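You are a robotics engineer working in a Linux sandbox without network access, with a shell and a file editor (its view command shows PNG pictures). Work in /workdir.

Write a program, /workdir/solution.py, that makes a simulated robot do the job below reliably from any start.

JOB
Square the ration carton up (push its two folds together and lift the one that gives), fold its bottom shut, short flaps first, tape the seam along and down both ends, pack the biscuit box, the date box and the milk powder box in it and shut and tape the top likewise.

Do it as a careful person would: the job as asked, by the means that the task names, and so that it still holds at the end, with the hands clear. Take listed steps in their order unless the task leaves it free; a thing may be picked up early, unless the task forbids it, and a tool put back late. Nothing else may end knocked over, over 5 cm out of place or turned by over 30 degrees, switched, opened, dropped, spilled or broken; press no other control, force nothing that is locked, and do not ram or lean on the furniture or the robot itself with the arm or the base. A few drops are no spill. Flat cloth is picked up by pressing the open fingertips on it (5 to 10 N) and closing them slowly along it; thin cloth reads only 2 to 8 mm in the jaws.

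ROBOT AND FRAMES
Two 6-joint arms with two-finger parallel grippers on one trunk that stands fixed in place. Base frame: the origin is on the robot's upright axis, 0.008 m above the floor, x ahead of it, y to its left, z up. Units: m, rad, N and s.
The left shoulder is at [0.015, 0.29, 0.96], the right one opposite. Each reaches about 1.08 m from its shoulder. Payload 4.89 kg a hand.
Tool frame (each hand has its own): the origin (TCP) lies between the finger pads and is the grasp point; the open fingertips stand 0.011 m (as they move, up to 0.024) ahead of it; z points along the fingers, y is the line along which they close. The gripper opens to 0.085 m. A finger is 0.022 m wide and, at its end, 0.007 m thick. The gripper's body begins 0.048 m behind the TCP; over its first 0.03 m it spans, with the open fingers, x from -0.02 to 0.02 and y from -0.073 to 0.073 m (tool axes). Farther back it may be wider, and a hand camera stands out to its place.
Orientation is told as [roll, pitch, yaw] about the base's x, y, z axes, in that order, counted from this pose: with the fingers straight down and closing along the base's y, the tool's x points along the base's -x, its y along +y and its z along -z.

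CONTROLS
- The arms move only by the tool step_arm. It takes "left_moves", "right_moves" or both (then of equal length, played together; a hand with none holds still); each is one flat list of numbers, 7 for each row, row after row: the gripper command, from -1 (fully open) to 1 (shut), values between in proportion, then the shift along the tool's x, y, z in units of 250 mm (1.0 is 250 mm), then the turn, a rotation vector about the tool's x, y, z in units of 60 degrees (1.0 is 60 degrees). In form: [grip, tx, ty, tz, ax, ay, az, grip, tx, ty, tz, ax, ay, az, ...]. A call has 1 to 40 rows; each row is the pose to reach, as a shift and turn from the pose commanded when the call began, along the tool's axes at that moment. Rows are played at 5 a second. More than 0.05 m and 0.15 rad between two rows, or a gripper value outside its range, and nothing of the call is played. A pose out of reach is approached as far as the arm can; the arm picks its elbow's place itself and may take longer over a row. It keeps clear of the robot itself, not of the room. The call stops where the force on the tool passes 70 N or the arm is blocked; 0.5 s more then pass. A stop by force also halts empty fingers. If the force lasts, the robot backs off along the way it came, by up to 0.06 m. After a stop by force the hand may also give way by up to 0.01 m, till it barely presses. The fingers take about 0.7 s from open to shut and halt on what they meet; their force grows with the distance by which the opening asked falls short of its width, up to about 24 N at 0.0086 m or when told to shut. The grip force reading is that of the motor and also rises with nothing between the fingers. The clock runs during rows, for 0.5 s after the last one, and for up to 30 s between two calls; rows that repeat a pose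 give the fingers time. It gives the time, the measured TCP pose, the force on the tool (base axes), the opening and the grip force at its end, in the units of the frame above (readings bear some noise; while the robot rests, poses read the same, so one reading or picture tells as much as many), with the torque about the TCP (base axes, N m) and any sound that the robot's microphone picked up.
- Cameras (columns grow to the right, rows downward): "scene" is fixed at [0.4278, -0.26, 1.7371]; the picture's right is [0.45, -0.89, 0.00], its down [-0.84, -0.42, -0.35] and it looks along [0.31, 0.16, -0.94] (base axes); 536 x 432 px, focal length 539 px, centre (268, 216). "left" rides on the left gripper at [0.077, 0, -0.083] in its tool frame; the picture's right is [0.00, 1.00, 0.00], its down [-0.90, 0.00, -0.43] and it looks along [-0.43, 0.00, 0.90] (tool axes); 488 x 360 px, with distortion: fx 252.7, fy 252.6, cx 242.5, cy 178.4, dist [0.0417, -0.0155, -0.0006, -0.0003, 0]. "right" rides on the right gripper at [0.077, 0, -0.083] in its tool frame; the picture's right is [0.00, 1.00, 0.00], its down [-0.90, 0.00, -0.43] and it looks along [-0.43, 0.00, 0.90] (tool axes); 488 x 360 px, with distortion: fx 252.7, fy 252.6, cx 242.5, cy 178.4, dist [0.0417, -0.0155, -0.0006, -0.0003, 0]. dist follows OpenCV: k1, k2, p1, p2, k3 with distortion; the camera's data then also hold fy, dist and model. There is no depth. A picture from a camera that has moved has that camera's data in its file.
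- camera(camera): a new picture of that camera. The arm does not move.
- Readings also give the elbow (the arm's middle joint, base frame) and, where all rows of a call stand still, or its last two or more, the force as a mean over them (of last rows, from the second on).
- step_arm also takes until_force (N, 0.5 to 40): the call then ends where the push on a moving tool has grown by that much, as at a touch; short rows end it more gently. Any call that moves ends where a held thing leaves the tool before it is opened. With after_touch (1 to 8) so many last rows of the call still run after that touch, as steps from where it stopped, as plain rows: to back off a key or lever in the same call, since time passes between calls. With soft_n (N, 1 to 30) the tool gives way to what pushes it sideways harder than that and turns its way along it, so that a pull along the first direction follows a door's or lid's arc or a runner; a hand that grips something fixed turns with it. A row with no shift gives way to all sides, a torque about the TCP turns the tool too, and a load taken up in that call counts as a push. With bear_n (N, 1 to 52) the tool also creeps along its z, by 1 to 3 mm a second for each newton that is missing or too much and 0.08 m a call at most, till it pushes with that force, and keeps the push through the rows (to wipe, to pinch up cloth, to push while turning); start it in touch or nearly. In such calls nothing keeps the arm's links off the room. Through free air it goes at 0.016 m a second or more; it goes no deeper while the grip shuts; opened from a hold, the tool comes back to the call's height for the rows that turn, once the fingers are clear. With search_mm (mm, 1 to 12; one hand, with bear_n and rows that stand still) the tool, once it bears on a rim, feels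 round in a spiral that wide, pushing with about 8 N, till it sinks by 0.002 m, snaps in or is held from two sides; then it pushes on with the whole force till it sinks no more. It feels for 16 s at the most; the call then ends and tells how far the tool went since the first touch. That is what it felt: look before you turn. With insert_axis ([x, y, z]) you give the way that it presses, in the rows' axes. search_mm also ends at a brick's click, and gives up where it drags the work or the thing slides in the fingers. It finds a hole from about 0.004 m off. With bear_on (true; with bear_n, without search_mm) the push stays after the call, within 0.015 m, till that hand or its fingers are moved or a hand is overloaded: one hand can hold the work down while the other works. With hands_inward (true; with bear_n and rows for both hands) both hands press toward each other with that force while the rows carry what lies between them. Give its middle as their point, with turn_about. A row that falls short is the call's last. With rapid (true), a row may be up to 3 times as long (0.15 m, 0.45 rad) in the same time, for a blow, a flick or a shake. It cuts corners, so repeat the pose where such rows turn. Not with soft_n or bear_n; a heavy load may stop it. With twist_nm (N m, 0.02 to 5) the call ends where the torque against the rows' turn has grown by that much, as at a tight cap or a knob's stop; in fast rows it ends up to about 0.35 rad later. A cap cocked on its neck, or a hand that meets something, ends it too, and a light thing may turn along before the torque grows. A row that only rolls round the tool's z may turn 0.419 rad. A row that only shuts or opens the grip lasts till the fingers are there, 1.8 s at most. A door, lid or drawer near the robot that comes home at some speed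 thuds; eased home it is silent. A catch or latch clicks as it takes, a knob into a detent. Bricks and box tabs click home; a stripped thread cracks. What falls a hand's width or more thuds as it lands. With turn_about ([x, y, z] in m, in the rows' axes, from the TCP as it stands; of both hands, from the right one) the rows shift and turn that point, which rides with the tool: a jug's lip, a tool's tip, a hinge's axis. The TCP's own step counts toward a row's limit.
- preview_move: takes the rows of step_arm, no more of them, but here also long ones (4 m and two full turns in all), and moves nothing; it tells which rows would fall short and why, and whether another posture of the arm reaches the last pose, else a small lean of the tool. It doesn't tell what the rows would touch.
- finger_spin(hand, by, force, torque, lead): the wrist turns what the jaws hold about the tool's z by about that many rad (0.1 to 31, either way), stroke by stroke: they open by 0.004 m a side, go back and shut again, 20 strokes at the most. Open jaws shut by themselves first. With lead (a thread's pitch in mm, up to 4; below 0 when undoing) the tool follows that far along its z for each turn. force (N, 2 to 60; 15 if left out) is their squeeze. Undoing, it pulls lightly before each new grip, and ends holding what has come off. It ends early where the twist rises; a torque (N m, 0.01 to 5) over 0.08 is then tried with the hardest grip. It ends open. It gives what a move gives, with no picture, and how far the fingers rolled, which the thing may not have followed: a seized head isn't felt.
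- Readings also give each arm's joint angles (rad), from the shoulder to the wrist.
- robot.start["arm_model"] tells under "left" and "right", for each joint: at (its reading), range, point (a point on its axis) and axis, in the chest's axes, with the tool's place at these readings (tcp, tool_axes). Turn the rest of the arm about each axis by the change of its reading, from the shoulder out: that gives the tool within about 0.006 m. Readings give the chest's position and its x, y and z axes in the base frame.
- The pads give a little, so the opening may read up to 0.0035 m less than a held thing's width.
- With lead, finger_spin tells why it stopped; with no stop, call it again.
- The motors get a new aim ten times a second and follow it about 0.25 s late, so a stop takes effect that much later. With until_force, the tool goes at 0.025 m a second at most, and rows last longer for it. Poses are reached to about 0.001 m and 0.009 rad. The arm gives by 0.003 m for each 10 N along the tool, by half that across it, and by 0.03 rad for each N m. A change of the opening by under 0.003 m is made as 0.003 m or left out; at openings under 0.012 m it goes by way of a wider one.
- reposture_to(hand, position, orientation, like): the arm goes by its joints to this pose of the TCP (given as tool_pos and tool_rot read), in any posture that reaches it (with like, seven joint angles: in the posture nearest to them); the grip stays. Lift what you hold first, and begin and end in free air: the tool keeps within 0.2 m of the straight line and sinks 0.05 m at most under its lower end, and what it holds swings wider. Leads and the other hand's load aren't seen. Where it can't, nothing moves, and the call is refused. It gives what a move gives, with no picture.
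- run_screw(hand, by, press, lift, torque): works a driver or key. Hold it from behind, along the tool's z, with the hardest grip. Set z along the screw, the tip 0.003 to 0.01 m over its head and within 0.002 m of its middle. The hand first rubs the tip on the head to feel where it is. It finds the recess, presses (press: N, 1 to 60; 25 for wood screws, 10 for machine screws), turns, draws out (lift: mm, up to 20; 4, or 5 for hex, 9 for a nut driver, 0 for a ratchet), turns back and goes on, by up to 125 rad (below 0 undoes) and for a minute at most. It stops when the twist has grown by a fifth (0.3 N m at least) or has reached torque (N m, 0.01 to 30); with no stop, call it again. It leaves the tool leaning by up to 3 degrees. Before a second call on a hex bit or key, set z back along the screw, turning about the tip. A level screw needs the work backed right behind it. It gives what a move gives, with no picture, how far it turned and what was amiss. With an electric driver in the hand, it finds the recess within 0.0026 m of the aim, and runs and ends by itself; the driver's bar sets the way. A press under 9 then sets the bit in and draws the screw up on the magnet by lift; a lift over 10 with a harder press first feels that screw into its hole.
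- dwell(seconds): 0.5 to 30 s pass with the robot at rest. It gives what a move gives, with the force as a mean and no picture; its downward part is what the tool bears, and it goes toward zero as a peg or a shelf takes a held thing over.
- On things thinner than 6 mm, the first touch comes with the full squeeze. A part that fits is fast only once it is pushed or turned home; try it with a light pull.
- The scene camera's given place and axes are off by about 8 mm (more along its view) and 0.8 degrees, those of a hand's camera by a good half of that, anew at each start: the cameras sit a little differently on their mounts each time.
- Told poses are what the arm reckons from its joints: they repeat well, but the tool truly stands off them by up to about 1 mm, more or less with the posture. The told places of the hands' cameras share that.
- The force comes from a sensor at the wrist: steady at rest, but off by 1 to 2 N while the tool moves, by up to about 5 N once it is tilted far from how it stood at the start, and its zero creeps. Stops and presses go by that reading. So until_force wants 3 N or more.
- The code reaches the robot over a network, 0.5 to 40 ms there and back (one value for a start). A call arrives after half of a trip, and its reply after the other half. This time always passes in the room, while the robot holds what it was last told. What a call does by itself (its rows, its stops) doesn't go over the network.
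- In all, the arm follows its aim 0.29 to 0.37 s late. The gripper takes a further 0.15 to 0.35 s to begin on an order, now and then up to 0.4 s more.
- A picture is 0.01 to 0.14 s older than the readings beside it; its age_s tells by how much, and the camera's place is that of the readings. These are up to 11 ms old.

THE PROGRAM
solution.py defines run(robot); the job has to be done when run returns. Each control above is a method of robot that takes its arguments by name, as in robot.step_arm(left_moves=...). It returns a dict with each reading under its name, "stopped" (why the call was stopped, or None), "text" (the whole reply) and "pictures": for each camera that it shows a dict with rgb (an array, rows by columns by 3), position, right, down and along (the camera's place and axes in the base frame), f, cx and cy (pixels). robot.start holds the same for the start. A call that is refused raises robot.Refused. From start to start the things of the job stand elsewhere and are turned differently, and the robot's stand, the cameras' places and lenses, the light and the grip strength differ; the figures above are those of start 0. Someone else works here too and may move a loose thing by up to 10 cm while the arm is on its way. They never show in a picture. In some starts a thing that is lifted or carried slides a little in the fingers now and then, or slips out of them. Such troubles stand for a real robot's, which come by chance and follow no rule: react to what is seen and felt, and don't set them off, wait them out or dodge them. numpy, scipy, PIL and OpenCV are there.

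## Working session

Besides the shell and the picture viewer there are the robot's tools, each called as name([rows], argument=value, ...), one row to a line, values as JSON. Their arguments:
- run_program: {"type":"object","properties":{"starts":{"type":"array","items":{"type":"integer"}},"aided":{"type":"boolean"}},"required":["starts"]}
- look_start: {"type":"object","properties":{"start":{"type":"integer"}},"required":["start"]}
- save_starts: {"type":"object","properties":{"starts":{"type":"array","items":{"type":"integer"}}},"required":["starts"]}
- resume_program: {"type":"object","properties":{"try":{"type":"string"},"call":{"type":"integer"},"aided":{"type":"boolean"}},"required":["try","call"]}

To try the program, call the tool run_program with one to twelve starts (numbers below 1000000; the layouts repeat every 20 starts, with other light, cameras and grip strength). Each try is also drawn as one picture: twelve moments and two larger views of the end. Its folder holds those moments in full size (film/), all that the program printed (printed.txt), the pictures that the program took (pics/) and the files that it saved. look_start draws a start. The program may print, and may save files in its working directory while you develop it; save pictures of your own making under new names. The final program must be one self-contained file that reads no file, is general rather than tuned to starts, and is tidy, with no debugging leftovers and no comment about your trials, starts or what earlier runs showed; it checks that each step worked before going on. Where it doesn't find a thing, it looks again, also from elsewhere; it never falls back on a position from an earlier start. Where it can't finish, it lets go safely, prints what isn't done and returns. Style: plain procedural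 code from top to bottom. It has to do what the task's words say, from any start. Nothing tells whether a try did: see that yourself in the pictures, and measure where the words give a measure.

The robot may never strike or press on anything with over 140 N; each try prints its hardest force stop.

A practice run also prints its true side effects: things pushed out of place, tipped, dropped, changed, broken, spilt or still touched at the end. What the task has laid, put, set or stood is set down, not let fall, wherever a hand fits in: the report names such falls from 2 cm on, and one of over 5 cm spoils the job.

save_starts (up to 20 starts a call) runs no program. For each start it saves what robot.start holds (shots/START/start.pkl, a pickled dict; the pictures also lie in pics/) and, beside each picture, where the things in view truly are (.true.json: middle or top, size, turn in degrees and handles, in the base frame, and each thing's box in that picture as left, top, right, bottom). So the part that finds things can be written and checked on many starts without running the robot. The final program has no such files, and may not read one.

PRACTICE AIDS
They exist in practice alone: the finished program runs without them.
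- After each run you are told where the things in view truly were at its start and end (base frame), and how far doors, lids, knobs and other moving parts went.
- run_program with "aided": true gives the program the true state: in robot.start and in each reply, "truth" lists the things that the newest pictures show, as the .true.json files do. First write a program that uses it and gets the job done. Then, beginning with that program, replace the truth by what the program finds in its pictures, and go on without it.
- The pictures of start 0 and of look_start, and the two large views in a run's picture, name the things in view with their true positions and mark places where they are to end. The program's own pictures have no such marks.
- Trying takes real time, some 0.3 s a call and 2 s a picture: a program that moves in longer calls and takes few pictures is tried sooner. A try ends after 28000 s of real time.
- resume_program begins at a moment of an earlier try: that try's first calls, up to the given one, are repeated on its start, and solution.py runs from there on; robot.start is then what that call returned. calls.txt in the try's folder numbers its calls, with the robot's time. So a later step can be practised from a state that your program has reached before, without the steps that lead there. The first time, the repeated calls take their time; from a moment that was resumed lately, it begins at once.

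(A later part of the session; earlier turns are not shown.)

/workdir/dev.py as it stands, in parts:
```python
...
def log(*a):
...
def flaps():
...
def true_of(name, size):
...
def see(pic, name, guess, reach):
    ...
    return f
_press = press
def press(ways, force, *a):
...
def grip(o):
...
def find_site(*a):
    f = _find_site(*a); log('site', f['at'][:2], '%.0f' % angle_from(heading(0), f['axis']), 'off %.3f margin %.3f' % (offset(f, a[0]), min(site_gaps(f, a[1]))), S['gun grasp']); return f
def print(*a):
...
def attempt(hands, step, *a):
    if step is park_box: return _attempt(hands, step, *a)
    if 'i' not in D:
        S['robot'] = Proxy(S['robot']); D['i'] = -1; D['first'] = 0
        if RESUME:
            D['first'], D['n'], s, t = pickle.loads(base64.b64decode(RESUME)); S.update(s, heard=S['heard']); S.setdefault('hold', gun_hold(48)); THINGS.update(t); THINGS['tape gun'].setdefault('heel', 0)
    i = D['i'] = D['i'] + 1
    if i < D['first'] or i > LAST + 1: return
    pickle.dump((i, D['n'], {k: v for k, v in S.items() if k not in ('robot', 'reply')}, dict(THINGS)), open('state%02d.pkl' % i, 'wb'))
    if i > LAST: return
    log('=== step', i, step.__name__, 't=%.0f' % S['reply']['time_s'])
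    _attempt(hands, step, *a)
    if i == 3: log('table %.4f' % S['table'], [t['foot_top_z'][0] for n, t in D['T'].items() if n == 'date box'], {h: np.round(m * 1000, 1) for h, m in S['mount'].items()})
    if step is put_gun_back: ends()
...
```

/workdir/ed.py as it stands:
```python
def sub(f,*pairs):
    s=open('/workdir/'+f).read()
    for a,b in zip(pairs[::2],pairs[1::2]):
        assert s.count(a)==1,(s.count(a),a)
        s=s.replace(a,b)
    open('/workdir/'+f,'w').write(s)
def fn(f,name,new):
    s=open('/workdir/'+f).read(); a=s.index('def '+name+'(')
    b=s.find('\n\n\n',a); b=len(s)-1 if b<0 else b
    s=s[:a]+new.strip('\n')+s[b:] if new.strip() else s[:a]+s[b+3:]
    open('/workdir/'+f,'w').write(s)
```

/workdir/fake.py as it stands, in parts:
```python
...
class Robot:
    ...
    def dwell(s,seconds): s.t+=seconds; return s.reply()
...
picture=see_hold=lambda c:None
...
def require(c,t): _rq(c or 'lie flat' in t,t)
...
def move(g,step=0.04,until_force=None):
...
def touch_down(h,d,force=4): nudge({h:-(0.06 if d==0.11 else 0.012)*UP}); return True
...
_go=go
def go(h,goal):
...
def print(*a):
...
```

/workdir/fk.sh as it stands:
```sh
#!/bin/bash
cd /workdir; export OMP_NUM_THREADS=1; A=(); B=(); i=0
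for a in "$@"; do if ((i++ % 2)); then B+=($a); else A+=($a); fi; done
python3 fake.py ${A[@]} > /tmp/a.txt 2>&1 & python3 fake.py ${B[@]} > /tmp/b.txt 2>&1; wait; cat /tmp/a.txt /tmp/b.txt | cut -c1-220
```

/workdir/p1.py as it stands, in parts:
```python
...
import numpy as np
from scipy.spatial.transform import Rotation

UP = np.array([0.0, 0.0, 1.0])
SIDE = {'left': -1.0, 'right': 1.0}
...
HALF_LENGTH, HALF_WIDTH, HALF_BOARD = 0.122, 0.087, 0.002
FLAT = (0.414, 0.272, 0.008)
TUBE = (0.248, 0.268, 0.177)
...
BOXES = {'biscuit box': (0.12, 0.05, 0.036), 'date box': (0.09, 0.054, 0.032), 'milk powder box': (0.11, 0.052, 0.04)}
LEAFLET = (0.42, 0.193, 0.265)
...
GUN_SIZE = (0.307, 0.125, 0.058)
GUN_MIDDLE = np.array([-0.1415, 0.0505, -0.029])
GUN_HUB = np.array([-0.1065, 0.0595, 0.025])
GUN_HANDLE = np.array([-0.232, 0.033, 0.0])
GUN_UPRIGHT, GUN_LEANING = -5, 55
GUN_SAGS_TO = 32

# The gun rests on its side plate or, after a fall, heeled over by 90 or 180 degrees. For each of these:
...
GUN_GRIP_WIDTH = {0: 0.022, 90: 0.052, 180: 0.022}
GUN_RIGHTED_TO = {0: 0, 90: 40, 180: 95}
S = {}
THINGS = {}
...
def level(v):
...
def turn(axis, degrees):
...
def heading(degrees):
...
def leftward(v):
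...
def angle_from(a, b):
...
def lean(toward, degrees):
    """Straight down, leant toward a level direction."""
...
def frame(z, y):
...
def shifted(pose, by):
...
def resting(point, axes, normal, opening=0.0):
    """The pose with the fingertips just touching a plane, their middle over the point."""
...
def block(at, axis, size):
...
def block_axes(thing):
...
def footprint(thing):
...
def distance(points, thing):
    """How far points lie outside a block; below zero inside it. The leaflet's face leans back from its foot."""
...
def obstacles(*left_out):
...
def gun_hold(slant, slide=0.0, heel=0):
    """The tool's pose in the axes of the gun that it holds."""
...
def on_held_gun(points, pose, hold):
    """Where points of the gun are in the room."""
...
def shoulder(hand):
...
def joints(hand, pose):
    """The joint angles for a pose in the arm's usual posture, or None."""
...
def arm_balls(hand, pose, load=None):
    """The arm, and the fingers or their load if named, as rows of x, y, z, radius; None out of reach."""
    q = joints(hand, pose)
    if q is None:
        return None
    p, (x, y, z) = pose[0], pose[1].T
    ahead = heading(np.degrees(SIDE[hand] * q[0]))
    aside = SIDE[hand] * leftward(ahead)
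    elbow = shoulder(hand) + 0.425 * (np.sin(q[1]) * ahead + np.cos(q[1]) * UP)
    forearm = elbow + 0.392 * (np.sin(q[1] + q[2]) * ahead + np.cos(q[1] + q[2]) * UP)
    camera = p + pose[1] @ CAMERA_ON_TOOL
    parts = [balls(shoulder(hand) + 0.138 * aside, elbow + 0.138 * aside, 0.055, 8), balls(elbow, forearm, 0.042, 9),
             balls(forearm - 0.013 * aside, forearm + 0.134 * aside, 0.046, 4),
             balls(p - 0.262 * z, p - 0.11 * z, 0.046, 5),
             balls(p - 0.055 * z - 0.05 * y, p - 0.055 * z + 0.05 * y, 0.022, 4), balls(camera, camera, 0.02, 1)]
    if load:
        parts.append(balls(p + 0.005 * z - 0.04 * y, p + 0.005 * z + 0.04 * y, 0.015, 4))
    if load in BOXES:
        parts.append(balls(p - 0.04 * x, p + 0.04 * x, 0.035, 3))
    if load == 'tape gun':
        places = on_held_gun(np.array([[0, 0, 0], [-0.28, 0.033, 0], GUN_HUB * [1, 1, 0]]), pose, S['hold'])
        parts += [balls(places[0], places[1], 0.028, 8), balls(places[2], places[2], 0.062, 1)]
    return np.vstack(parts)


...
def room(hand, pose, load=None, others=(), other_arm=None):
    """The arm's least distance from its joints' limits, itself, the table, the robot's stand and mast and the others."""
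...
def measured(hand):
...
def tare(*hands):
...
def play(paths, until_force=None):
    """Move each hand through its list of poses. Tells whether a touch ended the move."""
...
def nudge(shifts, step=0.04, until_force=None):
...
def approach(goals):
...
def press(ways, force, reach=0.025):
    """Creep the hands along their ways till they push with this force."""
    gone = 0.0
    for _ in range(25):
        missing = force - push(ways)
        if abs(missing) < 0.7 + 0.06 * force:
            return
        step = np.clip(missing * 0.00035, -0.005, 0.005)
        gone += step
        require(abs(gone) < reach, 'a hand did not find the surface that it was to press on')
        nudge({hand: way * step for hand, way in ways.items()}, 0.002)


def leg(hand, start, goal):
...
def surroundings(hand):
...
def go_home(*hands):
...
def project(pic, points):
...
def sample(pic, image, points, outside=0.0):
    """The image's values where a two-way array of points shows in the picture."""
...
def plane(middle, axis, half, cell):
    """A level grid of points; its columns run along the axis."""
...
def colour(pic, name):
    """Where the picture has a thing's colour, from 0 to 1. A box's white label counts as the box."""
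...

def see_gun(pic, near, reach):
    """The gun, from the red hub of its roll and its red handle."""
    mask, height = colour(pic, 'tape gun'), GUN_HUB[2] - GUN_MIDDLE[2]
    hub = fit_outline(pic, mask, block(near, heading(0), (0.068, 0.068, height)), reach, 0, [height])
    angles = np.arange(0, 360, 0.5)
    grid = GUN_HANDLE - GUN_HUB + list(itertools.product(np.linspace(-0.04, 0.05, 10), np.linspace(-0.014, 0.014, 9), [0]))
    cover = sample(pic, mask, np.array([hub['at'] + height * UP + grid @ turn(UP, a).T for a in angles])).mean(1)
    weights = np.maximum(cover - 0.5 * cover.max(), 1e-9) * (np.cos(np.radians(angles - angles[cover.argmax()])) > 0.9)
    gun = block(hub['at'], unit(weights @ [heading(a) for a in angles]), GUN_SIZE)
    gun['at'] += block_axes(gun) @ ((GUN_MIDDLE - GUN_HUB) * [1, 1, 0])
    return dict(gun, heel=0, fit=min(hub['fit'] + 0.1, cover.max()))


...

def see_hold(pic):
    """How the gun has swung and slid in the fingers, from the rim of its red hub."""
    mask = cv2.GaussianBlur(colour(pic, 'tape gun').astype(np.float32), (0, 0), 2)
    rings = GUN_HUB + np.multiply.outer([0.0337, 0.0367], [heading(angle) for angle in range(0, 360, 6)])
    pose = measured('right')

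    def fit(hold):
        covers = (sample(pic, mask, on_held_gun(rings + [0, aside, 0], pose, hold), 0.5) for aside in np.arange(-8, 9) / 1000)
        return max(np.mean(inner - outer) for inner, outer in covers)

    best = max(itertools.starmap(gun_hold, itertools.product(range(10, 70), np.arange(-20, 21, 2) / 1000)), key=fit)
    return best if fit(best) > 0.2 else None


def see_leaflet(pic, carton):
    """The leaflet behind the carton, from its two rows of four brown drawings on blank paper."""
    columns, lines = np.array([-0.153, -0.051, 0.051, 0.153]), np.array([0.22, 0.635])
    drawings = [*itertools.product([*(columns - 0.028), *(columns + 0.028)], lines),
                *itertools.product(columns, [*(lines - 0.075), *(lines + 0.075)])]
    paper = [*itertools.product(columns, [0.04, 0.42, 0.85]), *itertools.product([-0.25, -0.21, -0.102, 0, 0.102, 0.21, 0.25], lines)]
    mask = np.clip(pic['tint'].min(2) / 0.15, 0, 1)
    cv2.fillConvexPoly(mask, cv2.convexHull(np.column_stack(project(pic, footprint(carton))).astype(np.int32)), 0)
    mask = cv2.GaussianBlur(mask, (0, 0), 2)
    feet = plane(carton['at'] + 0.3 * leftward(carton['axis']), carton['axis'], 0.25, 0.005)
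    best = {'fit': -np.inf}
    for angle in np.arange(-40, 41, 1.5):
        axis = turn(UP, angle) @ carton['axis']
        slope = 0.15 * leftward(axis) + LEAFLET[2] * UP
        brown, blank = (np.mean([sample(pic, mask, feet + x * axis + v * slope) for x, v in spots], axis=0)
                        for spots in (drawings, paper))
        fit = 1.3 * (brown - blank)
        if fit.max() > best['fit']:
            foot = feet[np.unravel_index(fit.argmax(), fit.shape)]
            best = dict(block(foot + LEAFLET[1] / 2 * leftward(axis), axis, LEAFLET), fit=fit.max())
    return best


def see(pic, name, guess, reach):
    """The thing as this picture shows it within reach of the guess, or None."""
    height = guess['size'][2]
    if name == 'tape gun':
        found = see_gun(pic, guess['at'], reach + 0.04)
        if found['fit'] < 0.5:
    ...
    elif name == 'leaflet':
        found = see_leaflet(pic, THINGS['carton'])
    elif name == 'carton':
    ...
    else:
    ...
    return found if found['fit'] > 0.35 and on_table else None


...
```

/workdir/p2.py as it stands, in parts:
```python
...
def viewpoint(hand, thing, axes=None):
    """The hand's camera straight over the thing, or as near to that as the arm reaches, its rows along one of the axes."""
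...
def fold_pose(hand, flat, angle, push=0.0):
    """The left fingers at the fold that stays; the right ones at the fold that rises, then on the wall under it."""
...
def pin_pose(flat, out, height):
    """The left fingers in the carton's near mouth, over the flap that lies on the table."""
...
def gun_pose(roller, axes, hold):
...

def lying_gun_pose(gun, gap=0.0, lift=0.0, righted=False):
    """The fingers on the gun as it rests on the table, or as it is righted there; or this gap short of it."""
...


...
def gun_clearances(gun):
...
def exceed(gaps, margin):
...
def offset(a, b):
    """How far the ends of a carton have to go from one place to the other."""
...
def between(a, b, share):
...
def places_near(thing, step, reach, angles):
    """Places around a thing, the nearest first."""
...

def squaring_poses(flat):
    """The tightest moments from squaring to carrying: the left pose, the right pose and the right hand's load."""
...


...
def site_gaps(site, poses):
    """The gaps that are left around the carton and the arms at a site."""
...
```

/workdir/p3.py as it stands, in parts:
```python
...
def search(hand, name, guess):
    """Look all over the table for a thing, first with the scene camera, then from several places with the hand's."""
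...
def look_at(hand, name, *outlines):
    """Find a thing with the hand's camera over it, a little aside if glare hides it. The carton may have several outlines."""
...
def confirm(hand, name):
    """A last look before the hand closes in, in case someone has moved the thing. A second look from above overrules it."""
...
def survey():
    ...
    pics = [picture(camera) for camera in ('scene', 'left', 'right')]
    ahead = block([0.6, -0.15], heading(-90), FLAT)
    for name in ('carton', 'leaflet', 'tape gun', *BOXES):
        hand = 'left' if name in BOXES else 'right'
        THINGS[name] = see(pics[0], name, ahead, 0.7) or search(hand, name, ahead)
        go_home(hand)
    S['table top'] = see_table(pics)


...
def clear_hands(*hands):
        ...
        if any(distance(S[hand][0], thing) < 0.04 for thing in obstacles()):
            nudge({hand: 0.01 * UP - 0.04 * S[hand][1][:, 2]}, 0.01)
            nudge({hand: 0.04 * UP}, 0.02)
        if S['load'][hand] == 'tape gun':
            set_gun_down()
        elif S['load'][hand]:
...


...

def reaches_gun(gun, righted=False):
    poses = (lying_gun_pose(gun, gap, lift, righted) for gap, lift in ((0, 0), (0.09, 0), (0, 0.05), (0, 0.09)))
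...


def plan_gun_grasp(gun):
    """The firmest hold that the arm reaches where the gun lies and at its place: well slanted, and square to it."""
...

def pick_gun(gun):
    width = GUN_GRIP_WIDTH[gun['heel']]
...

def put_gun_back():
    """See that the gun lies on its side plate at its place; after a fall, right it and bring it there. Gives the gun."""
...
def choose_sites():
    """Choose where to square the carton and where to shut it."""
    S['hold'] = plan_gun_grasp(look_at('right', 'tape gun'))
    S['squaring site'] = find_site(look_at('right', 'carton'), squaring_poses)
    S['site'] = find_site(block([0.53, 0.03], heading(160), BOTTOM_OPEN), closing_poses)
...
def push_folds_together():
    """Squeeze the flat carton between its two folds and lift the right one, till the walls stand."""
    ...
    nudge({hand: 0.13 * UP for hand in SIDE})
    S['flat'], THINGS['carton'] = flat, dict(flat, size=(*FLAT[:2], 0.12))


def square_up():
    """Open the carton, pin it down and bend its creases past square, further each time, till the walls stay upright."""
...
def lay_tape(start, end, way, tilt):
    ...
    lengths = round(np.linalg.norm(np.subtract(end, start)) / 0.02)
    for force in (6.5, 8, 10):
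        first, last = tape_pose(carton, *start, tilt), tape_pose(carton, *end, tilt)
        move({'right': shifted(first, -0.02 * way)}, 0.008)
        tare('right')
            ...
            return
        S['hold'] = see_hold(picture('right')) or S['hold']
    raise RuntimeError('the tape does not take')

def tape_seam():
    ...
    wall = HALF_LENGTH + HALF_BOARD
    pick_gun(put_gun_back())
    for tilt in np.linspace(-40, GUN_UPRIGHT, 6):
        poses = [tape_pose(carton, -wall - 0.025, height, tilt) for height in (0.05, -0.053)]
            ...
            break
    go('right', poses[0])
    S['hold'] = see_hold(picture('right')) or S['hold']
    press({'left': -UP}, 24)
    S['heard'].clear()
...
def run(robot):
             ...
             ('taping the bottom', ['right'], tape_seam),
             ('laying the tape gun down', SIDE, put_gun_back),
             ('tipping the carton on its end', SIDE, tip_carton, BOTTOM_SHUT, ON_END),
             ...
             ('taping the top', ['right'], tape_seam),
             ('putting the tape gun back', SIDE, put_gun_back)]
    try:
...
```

View /workdir/v/a.png

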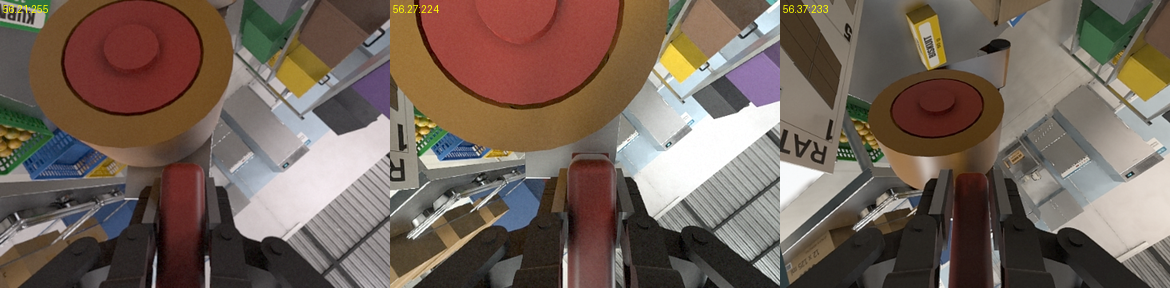

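```bash
cd /workdir; grep -h "press" runs/05[026]*/log.txt | awk '{for(i=1;i<=NF;i++) if($i=="calls") print $(i+1)}' | sort -n | uniq -c | tr '\n' ' '; for i in 1 2 3; do cp p$i.py p$i.bak; done; cat > e.py <<'E'
from ed import *
sub('p1.py',"from scipy.spatial.transform","from scipy.optimize import minimize\nfrom scipy.spatial.transform",
"GUN_UPRIGHT, GUN_LEANING = -5, 55\nGUN_SAGS_TO = 32\n",
"""GUN_SPINE = np.array([[0, 0, 0], [-0.28, 0.033, 0], GUN_HUB * [1, 1, 0], GUN_MIDDLE * [1, 1, 0]])
GUN_UPRIGHT, GUN_LEANING = -5, 55

# How far the fingers slant toward the gun's roller: at best, and at least for taping. In a steeper hold the gun may sag.
BEST_SLANT, LEAST_SLANT = 48, 36
""",
"places = on_held_gun(np.array([[0, 0, 0], [-0.28, 0.033, 0], GUN_HUB * [1, 1, 0]]), pose, S['hold'])","places = on_held_gun(GUN_SPINE, pose, S['hold'])",
"""        nudge({hand: way * step for hand, way in ways.items()}, 0.002)
""","""        nudge({hand: way * step for hand, way in ways.items()}, 0.002)
    raise RuntimeError('what a hand presses on keeps giving way')
""",
"found = see_leaflet(pic, THINGS['carton'])","found = see_leaflet(pic, guess)",
'''def see_leaflet(pic, carton):
    """The leaflet behind the carton, from its two rows of four brown drawings on blank paper."""''',
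'''def see_leaflet(pic, guess):
    """The leaflet, from its two rows of four brown drawings on blank paper."""''',
"""    mask = np.clip(pic['tint'].min(2) / 0.15, 0, 1)
    cv2.fillConvexPoly(mask, cv2.convexHull(np.column_stack(project(pic, footprint(carton))).astype(np.int32)), 0)
    mask = cv2.GaussianBlur(mask, (0, 0), 2)
    feet = plane(carton['at'] + 0.3 * leftward(carton['axis']), carton['axis'], 0.25, 0.005)
""","""    carton = silhouette(pic, THINGS['carton'], THINGS['carton']['size'][2] * UP)
    mask = cv2.GaussianBlur(np.clip(pic['tint'].min(2) / 0.15, 0, 1) * (1 - carton), (0, 0), 2)
    feet = plane(guess['at'] - LEAFLET[1] / 2 * leftward(guess['axis']), guess['axis'], 0.25, 0.005)
""",
"axis = turn(UP, angle) @ carton['axis']\n        slope","axis = turn(UP, angle) @ guess['axis']\n        slope",
"def see_gun(pic",'''def silhouette(pic, foot, rise):
    """Where the picture would show a body with this foot and these rising edges, from 0 to 1."""
    corners = np.column_stack(project(pic, np.vstack([footprint(foot), footprint(foot) + rise])))
    hull = cv2.convexHull((16 * np.clip(corners, -2000, 2000)).astype(np.int32))
    return cv2.fillConvexPoly(np.zeros(pic['light'].shape, np.uint8), hull, 255, cv2.LINE_AA, 4) / 255


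def see_walls(pics, guess):
    """The carton on its side, from its silhouettes: the wall that it lies on, and the angle of the two that rise."""
    masks = [colour(pic, 'carton') - 0.4 for pic in pics]

    def floor(x, y, angle):
        return block(guess['at'] + [x, y, 0], turn(UP, angle) @ guess['axis'], TUBE)

    def misfit(numbers):
        tube = floor(*numbers[:3])
        rise = -0.175 * lean(tube['axis'], numbers[3] - 90)
        return -sum((silhouette(pic, tube, rise) * mask).sum() for pic, mask in zip(pics, masks))

    starts = [np.array([0, 0, 0, wall]) + np.eye(5, 4) * [0.03, 0.03, 6, 10] for wall in range(15, 170, 30)]
    fits = [minimize(misfit, start[-1], method='Nelder-Mead', options={'initial_simplex': start, 'xatol': 0.05, 'fatol': 2})
            for start in starts]
    best = min(fits, key=lambda fit: fit.fun)
    require(best.fun < -0.08 * masks[0].size, 'the carton cannot be made out')
    return floor(*best.x[:3]), best.x[3]


def see_gun(pic''')
fn('p1.py','see_hold','''
def see_hold(pic):
    """The fingers' slant on the gun and how far they have slid along it, from the rim of its red hub; or None."""
    mask = cv2.GaussianBlur(colour(pic, 'tape gun').astype(np.float32), (0, 0), 2)
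    circle = np.array([heading(angle) for angle in range(0, 360, 6)])
    rings = np.array([GUN_HUB + [0, aside / 1000, 0] + radius * circle for aside in range(-8, 9) for radius in (0.0337, 0.0367)])
    pose = measured('right')

    def fit(hold):
        covers = sample(pic, mask, on_held_gun(rings, pose, gun_hold(*hold)), 0.5).mean(1)
        return max(covers[::2] - covers[1::2])

    best = max(itertools.product(range(10, 100), np.arange(-30, 31, 2) / 1000), key=fit)
    return best if fit(best) > 0.2 else None
''')
fn('p2.py','lying_gun_pose','''
def lying_gun_pose(gun, grasp, gap=0.0, lift=0.0, righted=False):
    """The fingers on the gun as it rests on the table, or as it is righted there; or this gap short of it."""
    slant, swivel = grasp
    heel = GUN_RIGHTED_TO[gun['heel']] if righted else gun['heel']
    axes = block_axes(gun) @ turn(heading(0), -heel)
    middle = gun['at'] + (abs(axes[2]) @ GUN_SIZE / 2 + lift) * UP
    position, tool = gun_pose(middle - axes @ GUN_SPINE[-1], axes, gun_hold(slant, heel=gun['heel']))
    tool = turn(UP, swivel) @ tool
    return position + gap * (-tool[:, 2] if heel else UP), tool


def hovering_gun_pose(point, axes):
    """The pose with these axes that holds the gun's middle low over a point of the table."""
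    spine = on_held_gun(GUN_SPINE, (np.zeros(3), axes), S['hold'])
    return point - spine[-1] * [1, 1, 0] + (0.085 - spine[:, 2].min()) * UP, axes
''')
sub('p2.py',"def squaring_poses",'''def open_spot():
    """A point between the gun's place and the carton, within easy reach and far from all things and from the table's edges."""
    def space(point):
        return min(0.22, 0.9 - np.linalg.norm(point - shoulder('right')), -distance(point, S['table top']),
                   *(distance(point, thing) for thing in obstacles('tape gun')))

    return max((place['at'] for place in places_near(between(S['gun place'], THINGS['carton'], 0.5), 0.02, 0.2, [0])), key=space)


def squaring_poses''')
sub('p3.py',"""        THINGS[name] = see(pics[0], name, ahead, 0.7) or search(hand, name, ahead)
        go_home(hand)
""","""        THINGS[name] = see(pics[0], name, guess, 0.7) or search(hand, name, guess)
        go_home(hand)
""",
"""    ahead = block([0.6, -0.15], heading(-90), FLAT)
    for name in ('carton', 'leaflet', 'tape gun', *BOXES):
        hand = 'left' if name in BOXES else 'right'
""","""    for name in ('carton', 'leaflet', 'tape gun', *BOXES):
        hand = 'left' if name in BOXES else 'right'
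        guess = block([0.6, -0.15], heading(-90), FLAT)
        if name == 'leaflet':
            guess = block(THINGS['carton']['at'] + 0.4 * leftward(THINGS['carton']['axis']), THINGS['carton']['axis'], LEAFLET)
""",
"""            nudge({hand: 0.01 * UP - 0.04 * S[hand][1][:, 2]}, 0.01)
            nudge({hand: 0.04 * UP}, 0.02)
""","""            for shift in (0.01 * UP - 0.04 * S[hand][1][:, 2], 0.04 * UP):
                with contextlib.suppress(RuntimeError):
                    nudge({hand: shift}, 0.01)
""",
"    S['hold'] = plan_gun_grasp(look_at('right', 'tape gun'))\n","    S['gun place'], S['hold'] = look_at('right', 'tape gun'), gun_hold(BEST_SLANT)\n")
fn('p3.py','reaches_gun','''
def reaches_gun(gun, grasp, righted=False, margin=0.006):
    others, left_arm = obstacles('tape gun', *BOXES), surroundings('right')[2]
    poses = (lying_gun_pose(gun, grasp, gap, lift, righted) for gap, lift in ((0, 0), (0.09, 0), (0, 0.05), (0, 0.09)))
    return all(room('right', pose, None, others, left_arm) > margin for pose in poses)
''')
fn('p3.py','plan_gun_grasp','''
def gun_grasp(*guns):
    """The slant and swivel of the firmest hold that the arm reaches at all these places of the gun, or None."""
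    grasps = itertools.product(range(BEST_SLANT, -17, -4), (0, 4, -4, 8, -8))
    return next((grasp for grasp in grasps if all(reaches_gun(gun, grasp) for gun in guns)), None)


def drag_gun(gun):
    """Press a fingertip on the gun's roll and draw it toward the open."""
    roll = gun['at'] + block_axes(gun) @ [0.035, 0.009 * np.cos(np.radians(gun['heel'])), gun['size'][2]]
    way = level(open_spot() - roll)
    poses = [resting(roll, frame(lean(ahead, tilt), leftward(ahead)), UP)
             for tilt in (0, 20, 40) for ahead in (level(roll - shoulder('right')), -way)]
    pose = max(poses, key=lambda pose: min(room('right', pose, None, *surroundings('right')[1:]), 0.015))
    S['opening']['right'] = 0.0
    go('right', shifted(pose, 0.03 * UP))
    require(touch_down('right', 0.06), 'the fingers missed the tape gun')
    nudge({'right': 0.006 * UP})
    tare('right')
    for _ in range(4):
        press({'right': -UP}, 12)
        nudge({'right': 0.03 * way}, 0.006)
    nudge({'right': 0.05 * UP}, 0.01)
    THINGS['tape gun'] = dict(gun, at=gun['at'] + 0.12 * way)


def find_gun():
    """Find the gun. If it has fallen where the fingers cannot take it, draw it out of there."""
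    for _ in range(4):
        gun = look_at('right', 'tape gun')
        if distance(footprint(gun), THINGS['leaflet']).min() < 0:
            go_home('right')
            THINGS['leaflet'] = see(picture('scene'), 'leaflet', THINGS['leaflet'], 0.25) or THINGS['leaflet']
        if gun_grasp(gun):
            return gun
        drag_gun(gun)
    raise RuntimeError('the tape gun is out of reach')
''')
fn('p3.py','pick_gun','''
def pick_gun(gun, grasp):
    width = GUN_GRIP_WIDTH[gun['heel']]
    go('right', lying_gun_pose(gun, grasp, 0.09))
    if not gun['heel']:
        confirm('right', 'tape gun')
    S['opening']['right'] = width + 0.033
    move({'right': lying_gun_pose(gun, grasp, 0.06)}, 0.008)
    approach({'right': lying_gun_pose(gun, grasp)})
    grip({'right': 0.0})
    require(0.75 * width < S['reply']['right_grip_width'] < width + 0.012, 'the fingers missed the tape gun')
    S['load']['right'], S['gun grasp'] = 'tape gun', grasp
    S['hold'] = gun_hold(grasp[0] if gun['heel'] else max(grasp[0], LEAST_SLANT - 4), heel=gun['heel'])
    nudge({'right': 0.07 * UP}, 0.015)


def carry_gun(goal):
    """Carry the gun to a pose. If it has to swing round for that, do so low over the open spot."""
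    if Rotation.from_matrix(S['right'][1].T @ goal[1]).magnitude() > 1.5:
        spot = open_spot()
        for pose in [hovering_gun_pose(spot, axes) for axes in (S['right'][1], goal[1])]:
            if room('right', pose, *surroundings('right')) > 0.01:
                go('right', pose)
    go('right', goal)


def check_hold():
    """See how the gun sits in the fingers, and that it has not shifted too far for taping."""
    seen = see_hold(picture('right'))
    if seen:
        S['hold'] = gun_hold(*seen)
        require(LEAST_SLANT - 6 < seen[0] < BEST_SLANT + 10 and abs(seen[1]) < 0.015, 'the tape gun has shifted in the fingers')
''')
fn('p3.py','set_gun_down','''
def set_gun_down(next_grasp=None):
    """Set the held gun down as near to its place as there is room to right it, and to take it again in the way named."""
    heel, grasp = THINGS['tape gun']['heel'], S['gun grasp']
    places = [dict(place, heel=heel) for place in places_near(S['gun place'], 0.03, 0.21, range(-120, 121, 15))]
    free = min(0.01, *gun_clearances(S['gun place'])) - 0.001
    for roll, place in itertools.product((np.pi, 2 * np.pi), places):
        if reaches_gun(place, grasp, True) and exceed(gun_clearances(place), free) and \\
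                (heel or not next_grasp or reaches_gun(place, next_grasp, margin=0.015)) and \\
                (not heel or abs(joints('right', lying_gun_pose(place, grasp, righted=True)) - joints('right', S['right']))[5] < roll):
            break
    else:
        raise RuntimeError('there is no room to set the tape gun down')
    pose = lying_gun_pose(place, grasp, 0, -0.012, True)
    carry_gun(hovering_gun_pose(place['at'], pose[1]))
    require(move({'right': pose}, 0.003, 6) or heel, 'the tape gun did not come down on the table')
    THINGS['tape gun'], S['load']['right'] = place, None
    grip({'right': GUN_GRIP_WIDTH[heel] + 0.033})
    move({'right': lying_gun_pose(place, grasp, 0.09, 0, True)}, 0.015)


def fetch_gun():
    """Take the gun in a hold fit for taping. If it lies awkwardly for that, first lay it down handier."""
    for _ in range(6):
        gun = find_gun()
        pick_gun(gun, gun_grasp(gun))
        if not gun['heel'] and S['gun grasp'][0] >= LEAST_SLANT:
            return
        set_gun_down((BEST_SLANT, 0))
    raise RuntimeError('the tape gun does not come to lie handy')
''')
fn('p3.py','put_gun_back','''
def put_gun_back(tolerance):
    """See that the gun lies on its side plate this near to its place; after a fall, right it and bring it there."""
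    for tries in range(8):
        if S['load']['right']:
            set_gun_down()
        gun = look_at('right', 'tape gun')
        if not gun['heel'] and offset(gun, S['gun place']) < tolerance + 0.004 * tries:
            return
        gun = find_gun()
        pick_gun(gun, not gun['heel'] and gun_grasp(gun, S['gun place']) or gun_grasp(gun))
    raise RuntimeError('the tape gun does not come to lie at its place')
''')
sub('p3.py',"""    S['flat'], THINGS['carton'] = flat, dict(flat, size=(*FLAT[:2], 0.12))
""","""    S['tube'] = block(flat['at'] - HALF_WIDTH * flat['axis'], flat['axis'], TUBE)
    THINGS['carton'] = dict(flat, size=(*FLAT[:2], 0.12))
""",
"    pick_gun(put_gun_back())\n","    fetch_gun()\n",
"""    go('right', poses[0])
    S['hold'] = see_hold(picture('right')) or S['hold']
""","""    carry_gun(poses[0])
""",
"""    for force in (6.5, 8, 10):
""","""    for force in (6.5, 8, 10):
        check_hold()
""",
"""        S['hold'] = see_hold(picture('right')) or S['hold']
""","",
"('laying the tape gun down', SIDE, put_gun_back)","('laying the tape gun down', SIDE, put_gun_back, 0.15)",
"('putting the tape gun back', SIDE, put_gun_back)","('putting the tape gun back', SIDE, put_gun_back, 0.04)")
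fn('p3.py','square_up','''
def look_at_walls():
    """Find the opened carton from over its left and its right side. Gives the angle of its walls."""
    go_home('left')
    S['opening']['right'] = 0.085
    pics = []
    for aside in (-0.12, 0.24):
        go('right', viewpoint('right', dict(S['tube'], at=S['tube']['at'] + aside * S['tube']['axis'])))
        pics.append(picture('right'))
    S['tube'], wall = see_walls(pics, S['tube'])
    shear, height, _ = 2 * HALF_WIDTH * heading(wall)
    size = (TUBE[0] + abs(shear), TUBE[1], height + 0.02) if wall > 12 else FLAT
    THINGS['carton'] = block(S['tube']['at'] + shear / 2 * S['tube']['axis'], S['tube']['axis'], size)
    return wall


def bend_creases(wall, bend):
    """Pin the carton down by its lower flap, push the wall that leans out this far past square, and hold it there."""
    at, axis = S['tube']['at'], S['tube']['axis']
    flat = block(at + HALF_WIDTH * axis, axis, FLAT)
    start = 75 - abs(wall - 90)

    def sided(pose):
        return shifted(pose, 2 * ((at - pose[0]) @ axis) * axis) if wall > 90 else pose

    S['opening'].update(left=0.04, right=0.05)
    go_home('right')
    go('left', sided(pin_pose(flat, 0.165, 0.06)))
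    approach({'left': sided(pin_pose(flat, 0.12, 0.012))})
    tare('left')
    press({'left': -UP}, 12)
    go('right', sided(shifted(fold_pose('right', flat, start), 0.08 * UP + 0.03 * axis)))
    move({'right': sided(fold_pose('right', flat, start))}, 0.02)
    play({'right': [sided(fold_pose('right', flat, angle)) for angle in np.linspace(start, 90 + bend, 40)]})
    S['reply'] = S['robot'].dwell(seconds=20)
    play({'right': [sided(fold_pose('right', flat, angle)) for angle in np.linspace(90 + bend, 60, 20)]})
    nudge({'right': 0.1 * UP})
    THINGS['carton'] = block(at, axis, (FLAT[0], *TUBE[1:]))
    go_home('right')
    move({'left': sided(pin_pose(flat, 0.12, 0.015))}, 0.004)
    move({'left': sided(pin_pose(flat, 0.165, 0.06))}, 0.02)


def square_up():
    """Open the carton and bend its creases past square, further each time, till the walls stay upright."""
    before, bend = 90, 0
    for rounds in range(8):
        if THINGS['carton']['size'] == FLAT:
            push_folds_together()
        wall = look_at_walls()
        if abs(wall - 90) < 3 + 0.7 * rounds:
            THINGS['carton'] = S['tube']
            return
        if THINGS['carton']['size'] != FLAT:
            bend = min(bend + 0.55 * abs(wall - 90), 60) if (wall - 90) * (before - 90) > 0 else 38
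            bend_creases(wall, bend)
            before = wall
    raise RuntimeError("the carton's walls do not stay upright")
''')
sub('dev.py',"min(site_gaps(f, a[1]))), S['gun grasp'])","min(site_gaps(f, a[1]))))",
"THINGS['tape gun'].setdefault('heel', 0)","THINGS['tape gun'].setdefault('heel', 0); S.setdefault('gun place', THINGS['tape gun']); S['gun grasp'] = S.get('gun grasp', (48, 0))[-2:]",
"_press = press","""_see_walls = see_walls
def see_walls(*a):
    f, w = _see_walls(*a); t = true_of('carton', TUBE)
    log('walls', f['at'][:2], '%.1f wall %.1f' % (angle_from(heading(0), f['axis']), w), t and 'ERR %s mm %.1f deg' % (np.round(1000 * (f['at'] - t[0]) @ block_axes(f))[:2], angle_from(heading(t[1]), f['axis'])), flaps()); return f, w
_see_hold = see_hold
def see_hold(*a):
    h = _see_hold(*a); log('hold', h and (h[0], float(h[1]))); return h
_pick_gun = pick_gun
def pick_gun(g, grasp):
    log('pick gun', grasp, 'heel', g['heel'], 'spot', open_spot()[:2]); _pick_gun(g, grasp)
_drag_gun = drag_gun
def drag_gun(g):
    log('DRAG gun'); _drag_gun(g)
_press = press""")
E
python3 e.py; ./mk.sh 99 1; cat fake.py
```

```text
    563 0     139 1     101 2     149 3     108 4      86 5      46 6      19 7       8 8      12 9      19 10       9 11       2 12       1 13       2 14       1 15       2 25 # kinematic dry run: python3 fake.py layout[:seed]... ; a run id like 42.13 uses its survey pictures
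import pickle, sys, time, traceback, inspect
exec(open('p1.py').read()+open('p2.py').read()+open('p3.py').read())
np.set_printoptions(precision=3,suppress=True,linewidth=200)
class Refused(Exception): pass
W={}
def where():
    return '/'.join('%s:%d'%(f.name,f.lineno) for f in traceback.extract_stack() if f.filename=='<string>' and f.name not in ('run','attempt','play','move','nudge','approach','go_home'))
def note(k,v,lim):
    if v<lim and v<W.get(k,(9,))[0]: W[k]=(round(float(v),3),where())
class Robot:
    Refused=Refused
    def __init__(s): s.P={h:home(h) for h in SIDE}; s.t=0; s.start=s.reply()
    def reply(s):
        r={'stopped':None,'text':'heard: rip, rip, snap','time_s':s.t}
        for h in SIDE:
            r.update({h+'_tool_pos':s.P[h][0],h+'_tool_rot':Rotation.from_matrix(s.P[h][1]@np.diag([-1,1,-1.])).as_euler('xyz'),h+'_wrist_force':np.zeros(3),h+'_grip_width':0.022,h+'_gripper_force':5})
        return r
    def dwell(s,seconds): s.t+=seconds; return s.reply()
    def step_arm(s,until_force=None,**m):
        m={k[:-6]:np.reshape(v,(-1,7)) for k,v in m.items()}; P0=dict(s.P); s.t+=0.5
        for i in range(len(next(iter(m.values())))):
            s.t+=0.2
            for h,r in m.items():
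                p=P0[h][0]+P0[h][1]@r[i,1:4]*0.25,P0[h][1]@Rotation.from_rotvec(r[i,4:]*np.radians(60)).as_matrix()
                if np.linalg.norm(p[0]-s.P[h][0])>0.05 or Rotation.from_matrix(p[1].T@s.P[h][1]).magnitude()>0.15 or abs(r[i,0])>1: raise Refused('row '+where())
                s.P[h]=p
            A={h:arm_balls(h,s.P[h],S['load'][h]) for h in SIDE}
            for h in m:
                q=joints(h,s.P[h]); note('reach '+h,-9 if q is None else np.minimum(q-JOINT_RANGE[:,0],JOINT_RANGE[:,1]-q).min(),0.02)
                if q is None: continue
                a=A[h]
                for n in THINGS:
                    if n in S['load'].values(): continue
                    b=a if n=='leaflet' else a[:24] if n=='carton' else a[[*range(26),30]]+[0,0,0.017*(n=='tape gun'),0]
                    note(n,(distance(b[:,:3],THINGS[n])-b[:,3]).min(),0.005) if not (n=='carton' and 'pack' in where()) else 0
                note('back '+h+where().split(':')[0],(a[:,0]-a[:,3]).min(),-0.185)
                note('stand',(np.maximum(a[:,0]-0.18,a[:,2]-0.82)-a[:,3]).min(),0.005)
            if all(a is not None for a in A.values()): note('arms',arms_apart(A['left'][:31],A['right'][:31]),0.003)
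        return s.reply()
def see(pic,name,guess,reach):
    t=THINGS.get(name) or T0[name]
    if name=='carton' and t['size']!=guess['size']: return None
    return dict(t,fit=0.8,heel=0)
picture=see_hold=lambda c:None
see_table=lambda p:TB
def press(ways,force,reach=0): nudge({h:w*0.008 for h,w in ways.items()},0.004) if 'lay_tape' not in where() or reach else 0
push=lambda w:9
_rq=require
def require(c,t): _rq(c or 'lie flat' in t,t)
def plan(name,zones):
    im=np.full((330,420,3),255,np.uint8); px=lambda P:np.stack([(0.85-P[...,1])/0.004,(1.3-P[...,0])/0.004],-1).round().astype(np.int32)
    for f,col in [(S['table top'],(0,160,0))]+[(z,(255,0,0)) for z in zones]+[(t,(0,0,255)) for t in THINGS.values()]:
        cv2.polylines(im,[px(f['at']+(np.array([[-.5,-.5,0],[.5,-.5,0],[.5,.5,0],[-.5,.5,0]])*f['size'])@block_axes(f).T)],True,col,1)
    for h in SIDE: cv2.circle(im,tuple(map(int,px(shoulder(h)))),int(0.9/0.004),(150,150,150),1)
    cv2.imwrite('v/plan%s.png'%name,im)
_move=move
def move(g,step=0.04,until_force=None):
    _move(g,max(step,0.02),until_force); return until_force==6
def touch_down(h,d,force=4): nudge({h:-(0.06 if d==0.11 else 0.012)*UP}); return True
_fs=find_site
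def find_site(*a):
    f=_fs(*a); SITES.setdefault(a[1].__name__[0],'%s %.0f m%.3f'%(f['at'][:2].round(2),angle_from(heading(0),f['axis']),min(site_gaps(f,a[1])))); SITES['gun']=S['gun grasp']; return f
_go=go
def go(h,goal):
    try: _go(h,goal)
    except RuntimeError:
        a=surroundings(h); builtins.print('   go',h,S[h][0],goal[0],joints(h,S[h]),joints(h,goal),room(h,S[h],*a),room(h,goal,*a),[leg(h,S[h],shifted(S[h],z*UP)) is not None for z in (0.05,0.1,0.2)]); raise
_pb=park_box
def park_box(*a): SITES['parks']=SITES.get('parks',0)+1; plan(arg,a[1]); _pb(*a)
import builtins
def print(*a):
    e=sys.exc_info()[1]
    if e: builtins.print('   !!',e,[(f.name,f.lineno) for f in traceback.extract_tb(e.__traceback__)][1:]); raise SystemExit
for arg in sys.argv[1:]:
    s,_,seed=arg.partition(':'); S.clear(); W.clear(); SITES={}; t0=time.time()
    T0,TB=pickle.load(open(f'v/things{s}.pkl','rb'))
    if 'tape gun' not in T0:
        import json,glob
        g=[t for f in glob.glob(f'shots/{s}/pics/*.true.json') for t in (lambda j:j if isinstance(j,list) else j['things'])(json.load(open(f))) if 'gun' in t['name']]
        T0['tape gun']=dict(at=np.array([*g[0]['centre'][:2],0.74]),axis=heading(g[0]['yaw']),size=GUN_SIZE) if g else dict(at=T0['carton']['at']+0.33*T0['carton']['axis'],axis=leftward(T0['carton']['axis']),size=GUN_SIZE)
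    if seed:
        g=np.random.default_rng(int(seed)); sh=np.append(g.normal(0,0.008,2),0)
        for t in (*T0.values(),TB): t['at']=t['at']+sh+np.append(g.normal(0,0.005,2),0); t['axis']=turn(UP,g.normal(0,1))@t['axis']
    R=Robot()
    try: run(R)
    except SystemExit: pass
    builtins.print(arg,SITES,'t=%.0f cpu=%.0f'%(R.t,time.time()-t0),*['\n      %s %s'%kv for kv in W.items()],flush=True)
```

```bash
cd /workdir; cat > e.py <<'E'
from ed import *
sub('fake.py',"; SITES['gun']=S['gun grasp']; return f","""; return f
def see_walls(p,g): return g,WALLS.pop(0)
_pg=pick_gun
def pick_gun(g,grasp): SITES.setdefault('gun',[]).append('%s@%.2f'%(grasp,offset(g,S['gun place']))); SITES['spot']=open_spot()[:2].round(2); _pg(g,grasp)
_cg=carry_gun
def carry_gun(g):
    n=GO[0]; t=S['reply']['time_s']; _cg(g); SITES.setdefault('carry',[]).append('%d:%.0fs'%(GO[0]-n,S['reply']['time_s']-t))
GO=[0]""","    try: _go(h,goal)","    GO[0]+=1\n    try: _go(h,goal)","SITES={};","SITES={}; WALLS=[23,80,108,100,90];",
"builtins.print(arg,SITES,","builtins.print(arg,str(SITES).replace(\"'\",'').replace('array',''),")
E
python3 e.py; time ./fk.sh 0 1 2 3 4 5 6 7 8 9 10 11 12 13 14 15 16 17 18
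```

```text
0 {s: [ 0.69 -0.09] -78 m0.025, c: [0.53 0.01] 160 m0.026, parks: 3, gun: [(48, 0)@0.00, (48, 0)@0.00], spot: ([ 0.73, -0.24]), carry: [3:18s, 3:19s, 3:17s, 3:17s]} t=1242 cpu=14
2 {s: [ 0.69 -0.08] -79 m0.025, c: [0.55 0.03] 160 m0.026, parks: 3, gun: [(48, 0)@0.00, (48, 0)@0.00], spot: ([ 0.74, -0.25]), carry: [3:18s, 3:18s, 3:17s, 3:17s]} t=1246 cpu=11 
      reach right (0.011, 'square_up:1318/bend_creases:1294/go:384')
4 {s: [ 0.51 -0.13] -85 m0.024, c: [ 0.5  -0.01] 142 m0.023, parks: 3, gun: [(48, 8)@0.00, (48, 8)@0.00], spot: ([ 0.43, -0.35]), carry: [2:14s, 1:11s, 2:13s, 1:11s]} t=1112 cpu=26 
      back leftsquare_up (-0.201, 'square_up:1318/bend_creases:1290/go:384')
6 {s: [ 0.71 -0.16] -84 m0.024, c: [ 0.65 -0.07] 170 m0.026, parks: 2, gun: [(48, 0)@0.00, (48, 0)@0.00], spot: ([ 0.65, -0.39]), carry: [3:17s, 3:18s, 3:17s, 3:18s]} t=1221 cpu=11
8 {s: [ 0.6  -0.27] -89 m0.024, c: [0.53 0.01] 160 m0.026, parks: 3, gun: [(48, 0)@0.00, (48, 0)@0.00], spot: ([ 0.59, -0.36]), carry: [3:19s, 3:20s, 3:18s, 3:20s]} t=1119 cpu=10
10 {s: [ 0.6  -0.22] -88 m0.028, c: [0.55 0.03] 160 m0.026, parks: 3, gun: [(48, 0)@0.00, (48, 0)@0.00], spot: ([ 0.66, -0.48]), carry: [3:12s, 3:17s, 3:12s, 3:16s]} t=1133 cpu=9
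12 {s: [ 0.55 -0.16] -86 m0.028, c: [0.53 0.03] 150 m0.026, parks: 3, gun: [(48, 0)@0.00, (48, 0)@0.00], spot: ([ 0.48, -0.24]), carry: [2:15s, 2:14s, 2:13s, 2:14s]} t=1152 cpu=11
14 {s: [ 0.54 -0.26] -96 m0.025, c: [0.53 0.01] 160 m0.026, parks: 3, gun: [(48, 0)@0.00, (48, 0)@0.00], spot: ([ 0.53, -0.32]), carry: [3:13s, 3:16s, 3:13s, 3:16s]} t=1093 cpu=10
16 {s: [ 0.52 -0.23] -94 m0.028, c: [ 0.52 -0.02] 142 m0.025, parks: 2, gun: [(48, 0)@0.00, (48, 0)@0.00], spot: ([ 0.5 , -0.39]), carry: [2:15s, 2:18s, 2:14s, 2:16s]} t=1083 cpu=21
18 {s: [ 0.49 -0.08] -90 m0.027, c: [0.53 0.01] 160 m0.026, parks: 2, gun: [(32, -8)@0.00, (48, 0)@0.08, (48, 0)@0.07, (32, -8)@0.07], spot: ([ 0.5, -0.3]), carry: [1:2s, 3:14s, 3:15s, 3:13s, 3:14s, 1:1s]} t=1167 cpu=12 
      back leftsquare_up (-0.201, 'square_up:1312/look_at_walls:1266/go:384')
1 {s: [ 0.55 -0.29] -102 m0.028, c: [0.53 0.01] 160 m0.026, parks: 3, gun: [(44, 0)@0.00, (44, 0)@0.00], spot: ([ 0.47, -0.36]), carry: [2:16s, 2:19s, 2:16s, 2:17s]} t=1118 cpu=14 
      stand (0.0, 'put_gun_back:1187/set_gun_down:1166')
3 {s: [ 0.54 -0.2 ] -92 m0.028, c: [0.53 0.03] 150 m0.026, parks: 2, gun: [(48, 0)@0.00, (48, 0)@0.00], spot: ([ 0.56, -0.33]), carry: [3:17s, 3:18s, 3:16s, 3:17s]} t=1113 cpu=9
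5 {s: [ 0.51 -0.14] -86 m0.026, c: [ 0.51 -0.  ] 156 m0.019, parks: 2, gun: [(40, 4)@0.00, (40, 4)@0.00], spot: ([ 0.52, -0.36]), carry: [2:16s, 2:19s, 2:15s, 2:17s]} t=1089 cpu=27 
      back leftsquare_up (-0.197, 'square_up:1312/look_at_walls:1266/go:384') 
      leaflet (0.001, 'tip_carton:1356/tip_over:1337')
7 {s: [ 0.5  -0.14] -93 m0.028, c: [0.53 0.01] 160 m0.026, parks: 2, gun: [(20, 0)@0.00, (48, 0)@0.14, (48, 0)@0.11, (20, 0)@0.11], spot: ([ 0.47, -0.29]), carry: [1:2s, 2:17s, 2:23s, 2:17s, 2:18s, 1:2s]} t=1162 cpu=15 
      back leftsquare_up (-0.194, 'square_up:1312/look_at_walls:1266/go:384') 
      back rightput_gun_back (-0.189, 'put_gun_back:1187/set_gun_down:1165/carry_gun:1141/go:384') 
      stand (-0.005, 'put_gun_back:1187/set_gun_down:1166')
9 {s: [ 0.64 -0.17] -92 m0.028, c: [0.57 0.03] 160 m0.026, parks: 3, gun: [(48, 0)@0.00, (48, 0)@0.00], spot: ([ 0.69, -0.36]), carry: [2:17s, 2:18s, 2:17s, 2:17s]} t=1149 cpu=9
11 {s: [ 0.71 -0.2 ] -93 m0.020, c: [ 0.68 -0.11] 170 m0.014, parks: 2, gun: [(48, -8)@0.00, (48, -8)@0.00], spot: ([ 0.58, -0.41]), carry: [3:12s, 3:12s, 3:12s, 3:12s]} t=1134 cpu=38
   go right [ 0.42 -0.55  1.2 ] [0.537 0.397 0.976] [-0.704 -0.301  1.676  1.375  1.571 -0.704] None 0.08500000000000002 -1.0 [True, True, True]
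   !! no clear way for the right hand [('square_up', 1318), ('bend_creases', 1294), ('go', 74), ('go', 383), ('require', 50), ('require', 231)]
13 {s: [0.47 0.06] -102 m0.019, c: [ 0.45 -0.01] 140 m0.008, parks: 3} t=387 cpu=24 
      back leftsquare_up (-0.221, 'square_up:1318/bend_creases:1290/go:384') 
      reach left (-0.052, 'square_up:1318/bend_creases:1291') 
      stand (0.002, 'square_up:1318/bend_creases:1293')
15 {s: [ 0.52 -0.18] -88 m0.024, c: [ 0.5  -0.01] 142 m0.023, parks: 3, gun: [(48, 0)@0.00, (48, 0)@0.00], spot: ([ 0.57, -0.42]), carry: [3:16s, 3:17s, 3:15s, 3:17s]} t=1121 cpu=17 
      back leftsquare_up (-0.192, 'square_up:1318/bend_creases:1290/go:384')
17 {s: [ 0.51 -0.14] -99 m0.022, c: [0.53 0.03] 150 m0.026, parks: 3, gun: [(48, 0)@0.00, (48, 0)@0.00], spot: ([ 0.46, -0.32]), carry: [2:14s, 1:14s, 2:14s, 1:14s]} t=1124 cpu=12 
      back rightput_gun_back (-0.188, 'put_gun_back:1187/set_gun_down:1165/carry_gun:1141/go:384')
real	2m46.775s
user	4m50.988s
sys	0m0.513s
```

```bash
cd /workdir; cat > e.py <<'E'
from ed import *
sub('fake.py',"""    n=GO[0]; t=S['reply']['time_s']; _cg(g); SITES.setdefault('carry',[]).append('%d:%.0fs'%(GO[0]-n,S['reply']['time_s']-t))
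""","""    global play
    _pl=play; L=[]
    def play(p,*a): L.append([S['right']]+p['right']); return _pl(p,*a)
    go('right',g) if os.environ.get('DIRECT') else _cg(g)
    play=_pl; P=sum(L,[]); G=np.array([on_held_gun(GUN_SPINE,p,S['hold']) for p in P]); M=G[:,3].copy(); M[:,2]=S['table']
    SITES.setdefault('carry',[]).append('%s len%.2f h%.2f edge%.2f/%d leaf%d'%('+'.join(str(len(l)) for l in L),np.linalg.norm(np.diff(G[:,3],axis=0),axis=1).sum(),G[:,:,2].min(1).max()-S['table'],-distance(M,S['table top']).max(),(distance(M,S['table top'])>-0.12).sum(),(distance(M,THINGS['leaflet'])<0.12).sum()))
import os
""")
E
python3 e.py; sed -i 's/cut -c1-220/cut -c1-420/' fk.sh; (./fk.sh 0 1 4 9 12 17; DIRECT=1 ./fk.sh 0 1 4 9 12 17) | grep carry: | sed 's/{.*carry://' | cut -d, -f1,2
```

```text
0  [13+58+12 len1.21 h0.36 edge0.15/0 leaf0, 24+49+13 len1.50 h0.36 edge0.11/3 leaf0
4  [43+20 len0.70 h0.25 edge0.19/0 leaf8, 52 len0.85 h0.32 edge0.21/0 leaf0
12  [50+18 len0.80 h0.25 edge-0.12/38 leaf7, 24+42 len0.92 h0.27 edge-0.12/33 leaf0
1  [54+20 len0.97 h0.25 edge0.18/0 leaf6, 41+50 len1.36 h0.37 edge0.07/7 leaf0
9  [58+19 len0.84 h0.32 edge0.19/0 leaf6, 29+54 len1.02 h0.27 edge0.03/10 leaf0
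17  [45+21 len0.97 h0.32 edge0.03/10 leaf10, 66 len1.27 h0.37 edge0.03/39 leaf0
0  [44 len0.51 h0.24 edge0.21/0 leaf0, 47 len1.11 h0.36 edge0.11/13 leaf0
4  [46 len0.59 h0.26 edge0.19/0 leaf17, 52 len0.85 h0.32 edge0.21/0 leaf0
12  [53 len0.60 h0.26 edge-0.12/34 leaf24, 54 len1.01 h0.36 edge-0.16/25 leaf0
1  [59 len0.94 h0.26 edge0.18/0 leaf15, 58 len0.97 h0.32 edge0.07/5 leaf0
9  [60 len0.63 h0.26 edge0.19/0 leaf51, 60 len0.99 h0.36 edge0.03/24 leaf0
17  [50 len0.81 h0.27 edge0.03/11 leaf33, 66 len1.27 h0.37 edge0.03/39 leaf0
```

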